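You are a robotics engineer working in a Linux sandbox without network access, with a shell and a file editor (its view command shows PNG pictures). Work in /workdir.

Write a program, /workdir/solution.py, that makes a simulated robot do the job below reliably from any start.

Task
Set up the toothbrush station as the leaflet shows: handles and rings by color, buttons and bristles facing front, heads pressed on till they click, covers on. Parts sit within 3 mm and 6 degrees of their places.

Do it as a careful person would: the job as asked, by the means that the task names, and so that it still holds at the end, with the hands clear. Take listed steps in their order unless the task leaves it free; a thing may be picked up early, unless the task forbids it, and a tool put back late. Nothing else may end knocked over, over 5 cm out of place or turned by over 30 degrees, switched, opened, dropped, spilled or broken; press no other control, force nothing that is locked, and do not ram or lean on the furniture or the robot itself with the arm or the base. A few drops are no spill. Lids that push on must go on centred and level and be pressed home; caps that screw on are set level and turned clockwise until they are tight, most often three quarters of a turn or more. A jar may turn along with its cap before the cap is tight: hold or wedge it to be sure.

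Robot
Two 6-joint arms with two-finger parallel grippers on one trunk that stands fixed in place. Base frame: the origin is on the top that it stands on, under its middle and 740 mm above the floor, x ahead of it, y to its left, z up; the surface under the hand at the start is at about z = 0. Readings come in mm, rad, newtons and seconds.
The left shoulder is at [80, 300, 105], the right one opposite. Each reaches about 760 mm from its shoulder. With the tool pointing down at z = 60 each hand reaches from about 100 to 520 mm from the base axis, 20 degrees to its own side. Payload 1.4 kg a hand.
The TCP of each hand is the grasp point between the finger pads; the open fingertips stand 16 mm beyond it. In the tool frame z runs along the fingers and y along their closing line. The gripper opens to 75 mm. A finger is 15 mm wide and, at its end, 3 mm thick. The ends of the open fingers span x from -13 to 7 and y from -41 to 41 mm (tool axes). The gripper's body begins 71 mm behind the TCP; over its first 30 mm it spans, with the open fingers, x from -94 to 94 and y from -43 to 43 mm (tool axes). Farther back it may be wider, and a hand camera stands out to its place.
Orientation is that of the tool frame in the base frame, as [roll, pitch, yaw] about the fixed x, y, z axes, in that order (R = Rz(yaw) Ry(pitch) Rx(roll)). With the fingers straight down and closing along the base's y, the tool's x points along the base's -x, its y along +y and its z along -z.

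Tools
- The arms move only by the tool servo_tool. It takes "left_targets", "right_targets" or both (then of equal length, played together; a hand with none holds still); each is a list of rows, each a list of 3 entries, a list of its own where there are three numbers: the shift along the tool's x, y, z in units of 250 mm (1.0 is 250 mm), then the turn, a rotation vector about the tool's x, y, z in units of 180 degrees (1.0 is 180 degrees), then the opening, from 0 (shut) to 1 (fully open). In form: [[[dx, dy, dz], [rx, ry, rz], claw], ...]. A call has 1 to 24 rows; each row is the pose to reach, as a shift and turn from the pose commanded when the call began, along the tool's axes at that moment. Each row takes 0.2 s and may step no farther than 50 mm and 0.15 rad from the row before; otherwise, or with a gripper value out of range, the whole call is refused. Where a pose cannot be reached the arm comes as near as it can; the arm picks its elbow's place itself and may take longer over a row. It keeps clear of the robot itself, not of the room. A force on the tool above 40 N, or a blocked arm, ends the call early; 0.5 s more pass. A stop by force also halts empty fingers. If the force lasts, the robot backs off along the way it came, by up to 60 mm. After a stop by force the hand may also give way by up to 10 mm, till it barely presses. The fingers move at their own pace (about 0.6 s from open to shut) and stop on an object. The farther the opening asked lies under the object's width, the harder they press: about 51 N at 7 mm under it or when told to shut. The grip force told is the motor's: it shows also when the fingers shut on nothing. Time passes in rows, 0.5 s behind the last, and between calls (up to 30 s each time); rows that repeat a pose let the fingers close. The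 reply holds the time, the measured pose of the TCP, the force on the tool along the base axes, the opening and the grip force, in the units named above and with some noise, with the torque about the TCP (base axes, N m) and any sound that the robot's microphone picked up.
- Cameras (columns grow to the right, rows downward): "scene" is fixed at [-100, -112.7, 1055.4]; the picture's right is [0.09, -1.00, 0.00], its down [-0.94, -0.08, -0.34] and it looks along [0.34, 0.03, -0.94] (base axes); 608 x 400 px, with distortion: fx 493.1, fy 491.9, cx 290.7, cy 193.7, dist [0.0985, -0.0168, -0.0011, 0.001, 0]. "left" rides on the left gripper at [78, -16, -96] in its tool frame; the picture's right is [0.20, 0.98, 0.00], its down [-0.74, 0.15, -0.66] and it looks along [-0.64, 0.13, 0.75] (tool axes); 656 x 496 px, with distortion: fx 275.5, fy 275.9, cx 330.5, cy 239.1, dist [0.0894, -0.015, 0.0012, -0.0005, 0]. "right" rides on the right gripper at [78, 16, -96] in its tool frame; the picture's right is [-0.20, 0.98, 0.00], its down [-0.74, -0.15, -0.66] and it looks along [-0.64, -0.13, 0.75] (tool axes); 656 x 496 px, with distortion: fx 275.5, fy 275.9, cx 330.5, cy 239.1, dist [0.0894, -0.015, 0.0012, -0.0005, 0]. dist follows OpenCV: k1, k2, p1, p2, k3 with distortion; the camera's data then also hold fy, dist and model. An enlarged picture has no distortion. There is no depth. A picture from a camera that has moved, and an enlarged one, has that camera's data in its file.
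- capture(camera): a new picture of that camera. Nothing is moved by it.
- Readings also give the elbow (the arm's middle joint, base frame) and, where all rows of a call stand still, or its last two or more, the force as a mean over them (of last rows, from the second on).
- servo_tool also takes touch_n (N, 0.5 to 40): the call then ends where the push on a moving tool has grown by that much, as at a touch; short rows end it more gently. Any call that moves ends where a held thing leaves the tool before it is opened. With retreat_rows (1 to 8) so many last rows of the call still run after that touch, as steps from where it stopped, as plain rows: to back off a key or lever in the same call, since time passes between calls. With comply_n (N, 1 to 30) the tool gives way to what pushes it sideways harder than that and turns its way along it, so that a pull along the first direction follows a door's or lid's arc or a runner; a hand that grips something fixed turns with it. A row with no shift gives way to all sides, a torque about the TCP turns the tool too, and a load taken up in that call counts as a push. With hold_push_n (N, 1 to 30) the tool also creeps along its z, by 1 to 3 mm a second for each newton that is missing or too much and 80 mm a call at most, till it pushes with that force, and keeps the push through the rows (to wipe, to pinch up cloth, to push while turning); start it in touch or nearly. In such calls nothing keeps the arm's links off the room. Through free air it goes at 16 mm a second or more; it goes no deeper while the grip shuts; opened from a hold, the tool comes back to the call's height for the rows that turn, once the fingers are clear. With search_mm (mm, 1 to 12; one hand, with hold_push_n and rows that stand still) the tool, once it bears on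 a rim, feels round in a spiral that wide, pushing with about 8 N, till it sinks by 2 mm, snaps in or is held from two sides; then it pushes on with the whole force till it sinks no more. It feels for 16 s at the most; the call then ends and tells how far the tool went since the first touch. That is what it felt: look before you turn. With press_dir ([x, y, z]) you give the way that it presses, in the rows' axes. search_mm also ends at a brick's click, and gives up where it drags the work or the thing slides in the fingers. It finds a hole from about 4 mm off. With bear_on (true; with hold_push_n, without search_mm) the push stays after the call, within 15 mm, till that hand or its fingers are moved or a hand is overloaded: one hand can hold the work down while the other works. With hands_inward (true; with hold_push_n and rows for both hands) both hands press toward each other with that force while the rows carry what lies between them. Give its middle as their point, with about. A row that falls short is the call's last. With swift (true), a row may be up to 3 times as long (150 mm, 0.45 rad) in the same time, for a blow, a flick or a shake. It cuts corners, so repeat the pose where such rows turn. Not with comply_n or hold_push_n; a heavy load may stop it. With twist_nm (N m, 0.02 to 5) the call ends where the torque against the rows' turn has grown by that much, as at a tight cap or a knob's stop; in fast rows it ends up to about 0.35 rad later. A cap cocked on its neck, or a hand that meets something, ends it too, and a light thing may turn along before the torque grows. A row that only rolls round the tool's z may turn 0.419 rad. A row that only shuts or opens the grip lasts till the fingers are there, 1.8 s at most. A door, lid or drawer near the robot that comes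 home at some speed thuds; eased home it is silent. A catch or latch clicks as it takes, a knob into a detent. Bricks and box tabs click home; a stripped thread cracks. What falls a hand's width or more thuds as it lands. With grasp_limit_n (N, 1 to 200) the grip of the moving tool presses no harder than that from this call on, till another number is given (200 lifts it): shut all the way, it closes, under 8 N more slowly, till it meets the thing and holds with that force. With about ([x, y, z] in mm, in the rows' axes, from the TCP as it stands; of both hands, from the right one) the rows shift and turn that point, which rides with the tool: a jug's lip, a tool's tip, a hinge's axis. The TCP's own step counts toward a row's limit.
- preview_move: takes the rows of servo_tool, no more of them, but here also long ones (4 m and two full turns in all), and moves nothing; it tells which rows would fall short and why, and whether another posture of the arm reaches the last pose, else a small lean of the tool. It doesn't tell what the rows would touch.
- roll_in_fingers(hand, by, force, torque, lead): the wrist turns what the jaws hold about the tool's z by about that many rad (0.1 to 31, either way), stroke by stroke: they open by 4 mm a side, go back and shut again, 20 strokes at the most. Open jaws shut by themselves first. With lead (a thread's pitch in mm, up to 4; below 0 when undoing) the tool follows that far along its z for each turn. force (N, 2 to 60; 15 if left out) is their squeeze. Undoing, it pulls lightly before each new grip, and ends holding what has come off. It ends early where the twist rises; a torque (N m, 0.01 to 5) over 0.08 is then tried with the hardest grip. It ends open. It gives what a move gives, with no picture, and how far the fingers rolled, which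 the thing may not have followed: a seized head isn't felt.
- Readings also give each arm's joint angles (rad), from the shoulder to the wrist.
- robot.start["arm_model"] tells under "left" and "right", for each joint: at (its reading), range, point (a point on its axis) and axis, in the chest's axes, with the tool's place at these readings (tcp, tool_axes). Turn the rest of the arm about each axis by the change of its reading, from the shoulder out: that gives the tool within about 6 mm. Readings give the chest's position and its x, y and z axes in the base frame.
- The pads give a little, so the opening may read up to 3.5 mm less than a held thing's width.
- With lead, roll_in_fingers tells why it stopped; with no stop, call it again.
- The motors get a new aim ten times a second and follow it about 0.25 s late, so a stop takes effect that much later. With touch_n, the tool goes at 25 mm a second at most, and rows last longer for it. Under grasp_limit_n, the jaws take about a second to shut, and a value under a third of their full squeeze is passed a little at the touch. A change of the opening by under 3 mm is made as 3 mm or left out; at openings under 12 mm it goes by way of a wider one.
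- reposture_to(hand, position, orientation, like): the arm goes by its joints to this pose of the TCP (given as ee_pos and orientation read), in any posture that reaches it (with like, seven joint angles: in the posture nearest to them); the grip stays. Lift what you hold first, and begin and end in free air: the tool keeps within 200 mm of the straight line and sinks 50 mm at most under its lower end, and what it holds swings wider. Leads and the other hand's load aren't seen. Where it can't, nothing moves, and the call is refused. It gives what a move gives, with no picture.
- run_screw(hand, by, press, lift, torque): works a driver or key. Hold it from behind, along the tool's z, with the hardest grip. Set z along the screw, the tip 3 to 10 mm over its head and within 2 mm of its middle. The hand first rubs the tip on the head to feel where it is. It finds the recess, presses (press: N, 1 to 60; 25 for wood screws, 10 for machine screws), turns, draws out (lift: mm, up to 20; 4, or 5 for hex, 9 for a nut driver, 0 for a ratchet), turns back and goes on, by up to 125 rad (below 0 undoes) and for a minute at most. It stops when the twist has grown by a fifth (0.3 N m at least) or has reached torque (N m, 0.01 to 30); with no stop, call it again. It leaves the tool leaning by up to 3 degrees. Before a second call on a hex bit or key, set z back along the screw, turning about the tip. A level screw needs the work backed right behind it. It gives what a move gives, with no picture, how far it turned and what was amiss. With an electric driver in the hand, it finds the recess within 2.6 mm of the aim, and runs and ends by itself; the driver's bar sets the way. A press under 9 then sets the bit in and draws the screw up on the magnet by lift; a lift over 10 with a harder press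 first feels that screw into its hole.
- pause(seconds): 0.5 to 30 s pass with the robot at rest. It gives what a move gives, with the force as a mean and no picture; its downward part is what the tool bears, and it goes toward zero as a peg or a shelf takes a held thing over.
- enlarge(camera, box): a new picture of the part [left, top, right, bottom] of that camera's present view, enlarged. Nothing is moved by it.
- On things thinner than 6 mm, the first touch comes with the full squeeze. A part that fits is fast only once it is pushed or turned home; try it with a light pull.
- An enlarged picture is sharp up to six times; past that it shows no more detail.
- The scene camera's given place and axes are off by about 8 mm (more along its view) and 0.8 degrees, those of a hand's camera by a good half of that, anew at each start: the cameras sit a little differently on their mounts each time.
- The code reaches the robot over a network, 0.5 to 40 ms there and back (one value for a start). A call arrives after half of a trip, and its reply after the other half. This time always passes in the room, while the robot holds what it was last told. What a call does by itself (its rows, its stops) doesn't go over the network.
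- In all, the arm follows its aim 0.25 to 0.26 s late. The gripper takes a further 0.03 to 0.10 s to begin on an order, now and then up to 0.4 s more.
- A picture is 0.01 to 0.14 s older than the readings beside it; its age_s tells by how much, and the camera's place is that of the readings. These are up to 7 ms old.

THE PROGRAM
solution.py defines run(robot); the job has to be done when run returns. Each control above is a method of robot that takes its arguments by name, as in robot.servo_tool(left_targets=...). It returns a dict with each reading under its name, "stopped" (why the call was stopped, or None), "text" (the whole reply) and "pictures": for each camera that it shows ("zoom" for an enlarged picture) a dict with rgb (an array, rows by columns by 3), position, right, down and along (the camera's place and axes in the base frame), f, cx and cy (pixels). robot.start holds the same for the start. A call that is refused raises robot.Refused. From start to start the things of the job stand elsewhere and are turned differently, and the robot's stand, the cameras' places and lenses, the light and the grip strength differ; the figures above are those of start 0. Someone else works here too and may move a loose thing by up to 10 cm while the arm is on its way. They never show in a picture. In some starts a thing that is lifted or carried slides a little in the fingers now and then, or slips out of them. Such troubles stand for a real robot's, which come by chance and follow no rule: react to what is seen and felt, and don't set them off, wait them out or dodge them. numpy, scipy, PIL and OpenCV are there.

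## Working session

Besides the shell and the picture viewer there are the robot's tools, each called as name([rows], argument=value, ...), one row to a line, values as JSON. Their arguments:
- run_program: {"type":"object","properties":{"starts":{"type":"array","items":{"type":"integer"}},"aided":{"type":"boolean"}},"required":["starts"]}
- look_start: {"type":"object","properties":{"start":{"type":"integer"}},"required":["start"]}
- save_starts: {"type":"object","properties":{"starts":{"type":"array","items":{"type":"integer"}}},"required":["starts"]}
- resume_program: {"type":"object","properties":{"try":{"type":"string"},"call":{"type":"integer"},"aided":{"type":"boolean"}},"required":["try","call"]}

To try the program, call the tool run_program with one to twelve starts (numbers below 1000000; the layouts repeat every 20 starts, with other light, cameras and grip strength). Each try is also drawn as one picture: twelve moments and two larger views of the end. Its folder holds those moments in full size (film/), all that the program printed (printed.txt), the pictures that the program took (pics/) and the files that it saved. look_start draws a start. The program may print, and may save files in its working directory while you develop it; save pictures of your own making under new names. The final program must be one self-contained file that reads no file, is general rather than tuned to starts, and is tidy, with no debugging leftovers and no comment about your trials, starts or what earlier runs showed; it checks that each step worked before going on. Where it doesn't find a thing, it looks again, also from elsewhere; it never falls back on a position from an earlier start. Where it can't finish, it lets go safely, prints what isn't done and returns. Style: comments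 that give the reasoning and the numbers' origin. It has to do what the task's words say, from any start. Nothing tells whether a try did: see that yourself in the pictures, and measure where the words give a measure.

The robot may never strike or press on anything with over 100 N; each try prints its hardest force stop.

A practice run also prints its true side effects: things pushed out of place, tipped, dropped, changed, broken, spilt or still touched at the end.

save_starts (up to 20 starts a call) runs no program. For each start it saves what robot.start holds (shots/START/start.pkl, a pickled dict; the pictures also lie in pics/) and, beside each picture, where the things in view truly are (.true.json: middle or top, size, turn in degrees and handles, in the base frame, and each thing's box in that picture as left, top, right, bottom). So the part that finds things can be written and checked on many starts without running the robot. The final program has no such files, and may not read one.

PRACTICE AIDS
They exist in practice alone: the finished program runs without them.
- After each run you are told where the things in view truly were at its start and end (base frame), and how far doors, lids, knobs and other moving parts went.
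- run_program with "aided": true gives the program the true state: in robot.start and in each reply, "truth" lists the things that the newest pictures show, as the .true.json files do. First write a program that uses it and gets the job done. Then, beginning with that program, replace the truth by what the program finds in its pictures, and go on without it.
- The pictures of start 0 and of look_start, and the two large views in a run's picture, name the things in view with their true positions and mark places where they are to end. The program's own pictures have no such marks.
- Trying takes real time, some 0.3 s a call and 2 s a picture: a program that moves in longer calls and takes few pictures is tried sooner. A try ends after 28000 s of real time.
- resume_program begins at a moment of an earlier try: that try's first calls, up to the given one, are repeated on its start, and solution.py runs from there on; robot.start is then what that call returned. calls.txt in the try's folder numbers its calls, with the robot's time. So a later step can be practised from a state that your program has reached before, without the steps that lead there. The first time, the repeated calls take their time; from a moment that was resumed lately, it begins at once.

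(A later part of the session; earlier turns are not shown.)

```bash
cd /workdir; wc -l src/*.py; ls dev; cat solution.py; cat /tmp/t8.py
```

```text
   148 src/a_geom.py
   328 src/b_vision.py
    51 src/c_shapes.py
   193 src/c_tparts.py
   258 src/d_arm.py
   187 src/e_space.py
    83 src/f_calibrate.py
   186 src/g_bench.py
   191 src/g_find.py
   145 src/h_station.py
   490 src/i_moves.py
    90 src/j_job.py
  2350 total
__pycache__
cal1.pkl
cal1.py
cal2.py
dry.py
ed.py
env.py
exp_parts.py
harness.py
held.py
job.py
kin.py
lib0.py
lib1.py
mont.py
moved.py
multi.py
ov.py
part.py
plot.py
reex.py
reg.py
res.py
rest.py
selfc.py
shape.py
show.py
sum.py
supp.py
t.py
t2.py
thr.py
tr.py
vis0.py
exec(open('/workdir/dev/env.py').read())
@guarded
def run(robot): full(robot)
exec(open('/workdir/dev/env.py').read())
for s,c,ns in ((13,'p11',(567,568,570)),(6,'p12',(549,550,552)),(3,'p14',(689,690,692))):
    b=ckpt(f'029_start{s}/{c}')
    for n in ns:
        p=load(29,s,n); b.left.correction=np.eye(4); print(n,p.tool[:3,3],np.round(attitude_of(p.tool),1),p.opening,b.left.joints_for(p.tool)[0],[(t['centre'],t['tilt']) for t in p.truth if 'cover' in t['name'] and t['centre'][2]<50 and t['centre'][1]>240])
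```

```bash
cd /workdir; cat src/i_moves.py
```

```text
# ----------------------------------------------------------------------------------------------
# Taking a part
# ----------------------------------------------------------------------------------------------
SPARE = 10.0  # mm by which the fingers open wider than the part, at the least


def best_turn(space, part, where, grip, rise, facing, spare=SPARE):
    """The best way to have a grip on a part at a pose, or at one that looks the same, and rise mm over it."""
    options = []
    for alike in part.alike(where):
        T = alike @ grip.pose
        azimuth = attitude_of(T)[0]
        off = abs(wrap(azimuth - facing))
        if off < 125:
            failures = sum(gap(T, failed)[0] < 25 and abs(wrap(azimuth - attitude_of(failed)[0])) < 25
                           for failed in space.arm.shunned)
            cost = off / 120 + failures + space.blindness(shifted(T, 14 * UP), carry(T, FINGERTIP))
            options.append((cost, [T, shifted(T, rise * UP)], alike))
    return space.best(options, grip.width + spare)


def fitting_grips(bench, part):
    """The grips with which the left hand can seat a part, each with its best choice of the seat's turn."""
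    space, facing = bench.space(bench.left, bench.touching(part), alone=True), yaw_of(bench.station.pose) + 90
    choices = [(grip, best_turn(space, part, part.place, grip, part.entries[0] + 20, facing, part.spare))
               for grip in part.grips() if grip.cost < 1.2]
    return [(grip, choice) for grip, choice in choices if choice]


def plan(bench, part, where, grips):
    """The best of the fitting grips for a part that stands at a pose: (mark, grip, pose, place), or None."""
    space, facing = bench.space(bench.left, [part], alone=True), bench.radial(bench.left, where[:3, 3])
    best = None
    for grip, there in sorted(grips, key=lambda entry: entry[0].cost - entry[1].mark):
        if best is None or 2 + there.mark - grip.cost > best[0]:
            here = best_turn(space, part, where, grip, part.lift(grip), facing)
            if here and (best is None or here.mark + there.mark - grip.cost > best[0]):
                best = here.mark + there.mark - grip.cost, grip, here.note, there.note
    return best


def grasp(bench, arm, part, grip, standard):
    """Comes down on a part, looking twice on the way in case it has been moved, and shuts the fingers."""
    def over(height):
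        return shifted(upright(part.pose[:3, 3], yaw_of(part.pose)) @ grip.pose, height * UP)

    arm.shunned.append(over(0))
    bench.travel(arm, over(part.lift(grip)), grip.width + SPARE)
    check_neighbours(bench, arm, part)
    if examine(bench, arm, part, 7) < standard - 0.1:
        raise Lost("the %s isn't where it was" % part.name)
    # The fingers open as wide as the neighbours let them.
    space, top = bench.space(arm, bench.touching(part) if engaged(part) else [part]), arm.tool
    opening = next((grip.width + spare for spare, least in ((18, 6), (14, 4), (SPARE, 1))
                    if space.best([(0, [over(0), over(20)])], grip.width + spare, least)), None)
    if opening is None:
        raise Trouble("the %s can't be reached from this side" % part.name)
    arm.move(over(part.lift(grip) - 5), step=12, opening=opening)
    arm.settle(over(part.lift(grip) - 5), within=1.5, tries=2)
    if arm.move(over(14), step=9) or examine(bench, arm, part, 3) < standard:
        arm.move(top, step=18)
        raise Lost("the %s isn't where it was" % part.name)
    arm.move(over(0), step=7)
    arm.settle(over(0), within=0.9, tries=2)
    arm.grip(0, grasp_limit_n=part.squeeze)
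    log('  gripped',round(arm.opening,1),over(0)[:3,3]-arm.tool[:3,3],attitude_of(arm.tool),opening)
    # The pads give by up to 3.5 mm.
    if not -4 < arm.opening - grip.width < 2:
        arm.grip(opening)
        arm.move(top, step=18)
        raise Lost("the fingers missed the %s" % part.name)
    arm.shunned.pop()
    # The fingers centre it between them.
    arm.load, arm.hold = part, inverse(arm.tool) @ part.pose
    arm.hold[1, 3] = inverse(grip.pose)[1, 3]


def take(bench, arm, part, grip, standard):
    grasp(bench, arm, part, grip, standard)
    clear = part.pose[2, 3] + 42
    # If it slides in the fingers as it is lifted, the hand has to go on by as much.
    for _ in range(3):
        if part.pose[2, 3] < clear - 7:
            arm.move(shifted(arm.tool, (clear - part.pose[2, 3]) * UP), step=9)
            examine(bench, arm, part, 3)


def let_go(arm, spare):
    """Opens the fingers by so many mm and draws them away."""
    arm.relax()
    arm.grip(arm.opening + 1 + spare)
    # Out of the insert's pockets the way is straight up.
    first, back = shifted(arm.tool, 12 * UP), unit(UP - arm.tool[:3, 2])
    arm.move(first, shifted(first, 45 * back), step=12)


def set_down(bench, arm, where):
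    """Stands the held part at a pose."""
    part = arm.load
    bench.travel(arm, shifted(where @ inverse(arm.hold), 45 * UP))
    look_round(bench, arm, where[:3, 3])
    examine(bench, arm, part, 3)
    goal = where @ inverse(arm.hold)
    arm.move(shifted(goal, 5 * UP), step=12)
    arm.settle(shifted(goal, 4 * UP), arm.hold[:3, 3], 1.5, 1)
    # The arm's heights are 2 mm uncertain; that much too deep presses with 1 N.
    arm.nudge(shifted(goal, -2.5 * UP), arm.hold[:3, 3], learn=False)
    let_go(arm, 14)
    part.pose = upright([*part.pose[:2, 3], where[2, 3]], yaw_of(part.pose))


def free_places(bench, arm, part, behind):
    """Poses at which a part could stand for a while, the handiest for this arm and the left one first.

    They lie in front of the row of brushes or beside it; behind lets them be on its far side too."""
    others = bench.space(bench.left, [part], alone=True)
    points = skin(part.pieces, 9)
    row = carry(bench.station.pose, ROW_MIDDLE)[1]
    spots = [np.array([x, y, 0.0]) for x in range(215, 520, 22) for y in row + 22 * np.arange(-6 * behind, 19)]
    # 280 mm from its shoulder an arm has the most ways to grip.
    spots.sort(key=lambda spot: sum((np.linalg.norm(spot - each.chain.base) - 280) ** 2 for each in (arm, bench.left))
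               + (spot[0] - 320) ** 2)
    for spot in spots:
        if max(np.linalg.norm(spot - each.chain.base) for each in (arm, bench.left)) > 560:
            continue
        for yaw in range(0, part.period, 30):
            where = upright(spot + bench.on_tray(spot) * TRAY_FLOOR * UP, yaw)
            # The sundries' tray begins some 260 mm behind the row of brushes.
            if carry(where, points)[:, 1].min() > row - 200 and others.gap_to(carry(where, points)) > 12:
                yield where


def pickings(bench, arm, part, where):
    """The ways in which an arm can take a part that stands at a pose, the best first: (mark, grip, pose)."""
    space, facing = bench.space(arm, [part], alone=True), bench.radial(arm, where[:3, 3])
    picks = [(grip, best_turn(space, part, where, grip, part.lift(grip), facing)) for grip in part.grips()]
    return sorted(((here.mark - grip.cost, grip, here.note) for grip, here in picks if here), key=lambda way: -way[0])


def restage(bench, arm, part, onward, behind, standard):
    """Has an arm stand a part on a free place from which there is a way onward. False if it can't.

    onward gives for a pose a tuple that begins with a mark, or nothing."""
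    picks, ways = pickings(bench, arm, part, part.pose), []
    if not picks:
        return False
    if arm is bench.right:
        bench.park(bench.left)
    space = bench.space(arm, [part], alone=arm is bench.left)
    for where in free_places(bench, arm, part, behind):
        facing = bench.radial(arm, where[:3, 3])
        puts = ((pick, best_turn(space, part, where, pick[1], 45, facing)) for pick in picks)
        pick, there = next((put for put in puts if put[1]), (None, None))
        further = there and onward(where)
        if further:
            ways.append((pick[0] + there.mark + further[0], *pick[1:], there.note))
            if len(ways) == 12:
                break
    if ways:
        _, grip, part.pose, where = max(ways, key=lambda way: way[0])
        log('  restage',arm.side,part.name,round(_,1),attitude_of(grip.pose),where[:3,3],yaw_of(where))
        bench.make_way(arm)
        take(bench, arm, part, grip, standard)
        set_down(bench, arm, where)
    return bool(ways)


def fetch(bench, part, standard):
    """Gets a part into the left hand, with a grip that can seat it."""
    grips = fitting_grips(bench, part)
    if not grips:
        raise Trouble("the place of the %s is out of reach" % part.name)

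    def to_seat(where):
        return plan(bench, part, where, grips)

    def to_left(where):
        return next(iter(pickings(bench, bench.left, part, where)), None)

    def to_right(where):
        return next(iter(pickings(bench, bench.right, part, where)), None)

    # Heads are all alike, and so are covers: the one that is easiest to take will do.
    twins = [other for other in bench.parts if type(other) is type(part) and other.paint == part.paint
             and not other.seated and not other.lost]
    twin = max(twins, key=lambda other: (plan(bench, other, other.pose, grips) or [-9 - (other is not part)])[0])
    part.pose, twin.pose = twin.pose, part.pose
    hops = ((bench.left, to_seat, False), (bench.right, to_seat, False), (bench.right, to_left, False),
            (bench.right, to_right, True))
    for hop in range(4):
        chosen = to_seat(part.pose)
        if chosen:
            break
        if hop == 3 or not any(restage(bench, arm, part, *way, standard) for arm, *way in hops):
            raise Lost("the %s can't be gripped where it stands" % part.name)
    _, grip, part.pose, place = chosen
    log('  plan',round(chosen[0],2),attitude_of(grip.pose),attitude_of(place@grip.pose))
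    part.seat = inverse(part.carrier.pose) @ place
    bench.make_way(bench.left)
    take(bench, bench.left, part, grip, standard)


# ----------------------------------------------------------------------------------------------
# Seating a part. The left hand holds it, and the right one lends its camera.
# ----------------------------------------------------------------------------------------------
def underlay(bench, part):
    """What shows where a part's place is."""
    return bench.stack(part) or [bench.station]


def post(bench, part, working):
    """Takes the right camera to where it sees a part's way onto its place aslant to the left hand's
    pose working. False if there is no such spot."""
    arm = bench.right
    points = carry(part.place, np.outer([part.entries[-1] - 12, part.entries[0] + 15], UP))
    middle = points.mean(0)
    way = np.vstack([cube(point, np.array([16, 16, 8])) for point in np.linspace(*points, 4)])
    hand = fingers_at(working, 45) + [Thing(PALM + [CAMERAS["left"]], working)]
    blockers = [other for other in bench.parts if other.seated and other not in bench.stack(part)]
    facing = attitude_of(working)[0]

    def serves(T):
        lens = copy.copy(arm.lens)
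        lens.pose, lens.hand = T @ arm.mount, fingers_at(T, 75) + [Thing(PALM, T)]
        sight = middle - lens.eye
        aslant = abs(wrap(np.degrees(np.arctan2(sight[1], sight[0])) - facing, 180))
        return (aslant > 28 and np.linalg.norm(sight) < 380 and lens.shows(lens.project(points), 40).all()
                and all(gap(T, failed)[0] > 50 for failed in arm.shunned)
                and not lens.hidden(way, []).any() and not lens.hidden(cube(middle, np.array([6, 6, 12])), blockers).any())

    def options(*choices):
        for aslant, rise, distance, turn, tilt in itertools.product(*choices, (20, 32, 44, 56)):
            azimuth = facing + 180 + aslant
            eye = middle + distance * (np.sin(np.radians(rise)) * UP - np.cos(np.radians(rise)) * heading(azimuth))
            T = hand_pose(eye, azimuth + turn, tilt) @ pose(-arm.mount[:3, 3])
            if abs(wrap(azimuth + turn - bench.radial(arm, T[:3, 3]))) < 120 and serves(T):
                yield abs(abs(aslant) - 45) / 40 + abs(distance - 260) / 200 + abs(rise - 22) / 50 + abs(turn) / 250, [T]

    arm.correction = np.eye(4)
    space = bench.space(arm, extra=hand + [Thing(PALM, shifted(working, 45 * UP))])
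    if serves(arm.tool) and space.clearance(arm.q, 75) > 15:
        return True
    usual = (45, -45, 35, -35, 55, -55), (4, 13, 22, 32), (220, 260, 300, 340), (0, -25, 25)
    cramped = (35, -35, 50, -50, 65, -65, 80, -80), (0, 9, 18, 30, 45), (190, 230, 280, 340), (0, -25, 25, -45, 45)
    choice = space.best(options(*usual), 75, least=15) or space.best(options(*cramped), 75, least=12)
    log('  post',choice and (round(choice.mark,2),choice.poses[0][:3,3],attitude_of(choice.poses[0])))
    bench.travel(arm, choice.poses[0] if choice else PARKS["right"], 75)
    return choice is not None


def watch(bench, part, working):
    """Posts the right camera, if it can be, and lays its picture on what lies under a part's place.
    False if that isn't where it was."""
    arm, under = bench.right, underlay(bench, part)
    if not post(bench, part, working):
        return True
    middle = carry(part.place, part.entries[-1] * UP)
    look_round(bench, arm, middle)
    picture = arm.look(np.vstack([cube(middle - 20 * UP, 45), carry(part.place, part.view(0))]))
    fit([(picture, thing) for thing in under], [Freedom([picture] + picture.hand, 4, 0.4, middle)], narrowing(5),
        bench.things)
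    arm.posted = max(picture.support(thing, bench.things)[0] for thing in under) > 0.45
    log('  watch',picture.eye-(arm.tool@arm.mount)[:3,3],round(max(picture.support(thing, bench.things)[0] for thing in under),2),picture.n)
    if arm.posted:
        arm.correct(picture)
    else:
        arm.shunned.append(arm.tool)
    return arm.posted


def measure(bench, part, points, doubt, loose):
    """Finds a part and what lies under it in enlarged pictures of the points, and corrects the arms by that.

    Each arm may be doubt mm off, and the part loose mm. Returns the part's best support, and the least
    that it or its underlay has in any picture."""
    left, right = bench.arms
    arms = [left, right] if right.posted else [left]
    pictures = [arm.look(points) for arm in arms]
    stack, under, middle = bench.stack(part), underlay(bench, part), points.mean(0)
    groups = [[picture] + picture.hand + [part] * (arm.load is part) for arm, picture in zip(arms, pictures)]
    if right.posted:
        pictures[1].hand += pictures[0].hand
    movers = sum(groups, stack + [part])
    begun, trials = [mover.pose for mover in movers], []

    def restore(poses):
        for mover, where in zip(movers, poses):
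            mover.pose = where

    def pooled(picture, things):
        shares, counts = np.array([picture.support(thing, bench.things) for thing in things]).T
        return shares @ counts / counts.sum() if counts.sum() >= 20 else np.nan

    # A fit that has settled on wrong edges is begun again with a wider search, and at last without the right camera.
    for doubt, loose, used in ((doubt, loose, 2), (9, loose, 2), (4, 9, 2), (doubt, loose, 1), (9, loose, 1)):
        restore(begun)
        freedoms = [in_fingers(left, part, loose) if left.load is part else Freedom(part, loose, loose)]
        freedoms += [Freedom(group, doubt, 0.4, middle) for group in groups]
        if stack:
            # A handle has 2 degrees of play in its socket.
            freedoms.append(Freedom(stack, 0.3, (1, 1, 2), stack[0].pose[:3, 3]))
        fit([(picture, thing) for picture in pictures[:used] for thing in [part] + under], freedoms,
            narrowing(max(doubt, loose)), bench.things)
        shares = np.array([[pooled(picture, things) for picture in pictures[:used]] for things in ([part], under)])
        seen, worst = np.nan_to_num(shares).max(1), np.nan_to_num(shares, nan=1).min()
        trials.append((min(worst, seen.min()) * (1 if used == 2 else 0.7), seen[0], used, [mover.pose for mover in movers]))
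        off = inverse(part.place) @ part.pose  # LOG
        log('  measure',off[:3,3],np.degrees(rotvec(off[:3,:3])),'moved',*[f.moved[:3].round(1) for f in freedoms],np.round(shares,2).tolist(),pictures[0].n)
        if trials[-1][0] > 0.55:
            break
    worst, seen, used, poses = max(trials, key=first)
    restore(poses if seen > 0.4 else begun)
    if left.load is part:
        left.hold = left.mount @ inverse(pictures[0].pose) @ part.pose
    for arm, picture in zip(arms, pictures):
        arm.correct(picture)
    if used < len(arms) and worst > 0.45:
        right.posted = False
        right.shunned.append(right.tool)
    return seen, worst


def offset(part):
    """How far a part's foot is beside its place and over it."""
    foot = carry(inverse(part.place), part.pose[:3, 3])
    return np.linalg.norm(foot[:2]), foot[2]


def astray(part, aim):
    """The farthest that a corner of a part's foot is beside where it belongs, shifted by aim."""
    error, foot = inverse(shifted(part.place, aim)) @ part.pose, part.pieces[0].corners
    foot = np.zeros((1, 3)) if part.round else foot[foot[:, 2] == 0]
    return np.linalg.norm((carry(error, foot) - foot)[:, :2], axis=1).max()


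def engaged(part):
    """Whether a part is on or in its place, if not yet home."""
    beside, over = offset(part)
    return beside < 8 and -8 < over < part.entries[0] + 1.5


def hand_for(arm, height):
    """The hand's pose that has its part so high over its place."""
    return arm.load.place @ pose(height * UP) @ inverse(arm.hold)


def draw_off(arm):
    """Lifts the held part straight up, clear of its place."""
    arm.move(shifted(arm.tool, max(arm.load.entries[0] + 18 - offset(arm.load)[1], 0) * UP), step=8)


def bring(bench, part):
    """Carries the held part over its place."""
    arm = bench.left
    for _ in range(3):
        if watch(bench, part, hand_for(arm, 0)):
            bench.travel(arm, hand_for(arm, part.entries[0] + 18))
            look_round(bench, arm, part.place[:3, 3])
            examine(bench, arm, part, 3)
            place = carry(part.place, part.view(part.entries[0] - 10))
            if measure(bench, part, np.vstack([place, extent(part.pieces, part.pose, 4)]), 3, 2)[1] > 0.45:
                return
            arm.move(shifted(arm.tool, 25 * UP))
        bench.locate_station(bench.right)
    raise Trouble("the place of the %s can't be made out" % part.name)


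def thread(bench, part, entry):
    """Centres the held part 3 mm over an entry and lowers it past that. False if it keeps catching."""
    arm, points = bench.left, carry(part.place, part.view(entry))
    inward = unit((arm.chain.base - part.place[:3, 3]) * [1, 1, 0])
    # Pressed on a rim, the soft arm skids away from its shoulder: a miss on the near side mends itself.
    # The later aims cover what the measurement may be off.
    for near, aside in ((0.5, 0), (1.3, 0), (0.5, 1.2), (0.5, -1.2), (2.6, 0), (-1.2, 0)):
        aim = near * inward + aside * np.cross(UP, inward)
        for _ in range(4):
            arm.settle(shifted(hand_for(arm, entry + 3), aim), arm.hold[:3, 3])
            if measure(bench, part, points, 1.5, 0.7)[1] < 0.4:
                return False
            if astray(part, aim) < (part.slack if entry == part.entries[-1] else 1.8) and offset(part)[1] < entry + 6:
                break
        # Caught on a rim, it is slid on to the middle and drops in as it passes. 6 mm of lead press with 3 N.
        for _ in range(2):
            arm.nudge(shifted(hand_for(arm, entry - 6), aim), arm.hold[:3, 3], learn=False)
            log('  thread',entry,near,aside,np.round(offset(part),1),arm.force)
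            if offset(part)[1] < entry - 3:
                return True
            measure(bench, part, points, 1.5, 1)
            if astray(part, aim) > 2.5:
                break
    return False


def push_home(bench, part):
    """Lowers the threaded part and presses it, harder each time that it stops short of a snap."""
    arm, forces = bench.left, list(part.pushes)
    arm.snapped = False
    if not part.snaps:
        arm.move(hand_for(arm, 1), step=5, force=np.zeros(3))
    while forces and not arm.snapped:
        height = offset(part)[1]
        arm.press(hand_for(arm, max(height - 3, -1)), forces[0], arm.hold[:3, 3])
        log('  press',forces[0],carry(inverse(part.place),part.pose[:3,3]),arm.force,round(arm.opening,1),arm.snapped)
        if not 2 < offset(part)[1] < height - 2:
            forces.pop(0)
    arm.relax()


def askew(bench, part):
    return 0.0 if part.round else wrap(yaw_of(part.pose) - yaw_of(bench.station.pose), part.period)


def is_home(part):
    """The task's 3 mm, less what the measurement may be off."""
    beside, over = offset(part)
    return beside < 2.3 and over < 1.8 and lean_of(inverse(part.place) @ part.pose) < part.level


def square_up(bench, part):
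    """Turns the seated part, still held, till it faces the way the station does."""
    arm = bench.left
    for _ in range(3):
        log('  askew',round(askew(bench, part),1))
        if abs(askew(bench, part)) < 1.5:
            return
        turn = pose(part.pose[:3, 3]) @ upright((0, 0, 0), -askew(bench, part)) @ pose(-part.pose[:3, 3])
        arm.move(turn @ arm.tool, step=4, force=-2 * UP, point=arm.hold[:3, 3])
        measure(bench, part, whole(part), 1.5, 1)


def whole(part):
    return np.vstack([extent(part.pieces, part.pose, 8), carry(part.place, part.view(0))])


def seat(bench, part):
    """Fits the held part on its place and lets it go."""
    arm = bench.left
    for attempt in range(3):
        if not engaged(part):
            bring(bench, part)
        if all(thread(bench, part, entry) for entry in part.entries
               if offset(part)[1] > entry - 3 or (attempt and entry == part.entries[-1] and not part.snaps)):
            push_home(bench, part)
            measure(bench, part, whole(part), 1.5, 2)
            if arm.snapped or is_home(part):
                square_up(bench, part)
                let_go(arm, part.spare)
                return
        else:
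            draw_off(arm)
    draw_off(arm)
    raise Trouble("the %s doesn't go onto its place" % part.name)


def regrip(bench, part, standard):
    """Takes hold again of a part that is on its place but not right."""
    grips = fitting_grips(bench, part)
    if not grips:
        raise Trouble("the place of the %s is out of reach" % part.name)
    grip, there = max(grips, key=lambda entry: entry[1].mark - entry[0].cost)
    part.seat = inverse(part.carrier.pose) @ there.note
    part.pose = min(part.alike(part.pose), key=lambda where: gap(where, part.place)[1])
    watch(bench, part, part.pose @ grip.pose)
    grasp(bench, bench.left, part, grip, standard)


def shows_on_place(bench, part):
    """Measures a part that has been let go on its place: from where the left hand is, and if need be
    from the sides. False if it isn't there."""
    if measure(bench, part, whole(part), 2, 2)[0] > 0.5:
        return True
    arm, middle = bench.left, carry(part.place, part.height / 2 * UP)
    for turn in (0, -30, 30):
        part.pose = part.place
        if turn and bench.view(arm, middle, 60, yaw_of(bench.station.pose) + 90 + turn, 40):
            look_round(bench, arm, middle)
        if measure(bench, part, whole(part), 4, 4)[0] > 0.5:
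            return True
    return False


def check(bench, part):
    """Looks whether a part that has been let go sits right."""
    if not shows_on_place(bench, part):
        raise Lost("the %s has left its place" % part.name)
    if not is_home(part) or abs(askew(bench, part)) > 4:
        raise Trouble("the %s doesn't sit right" % part.name)
    part.seated = True
```

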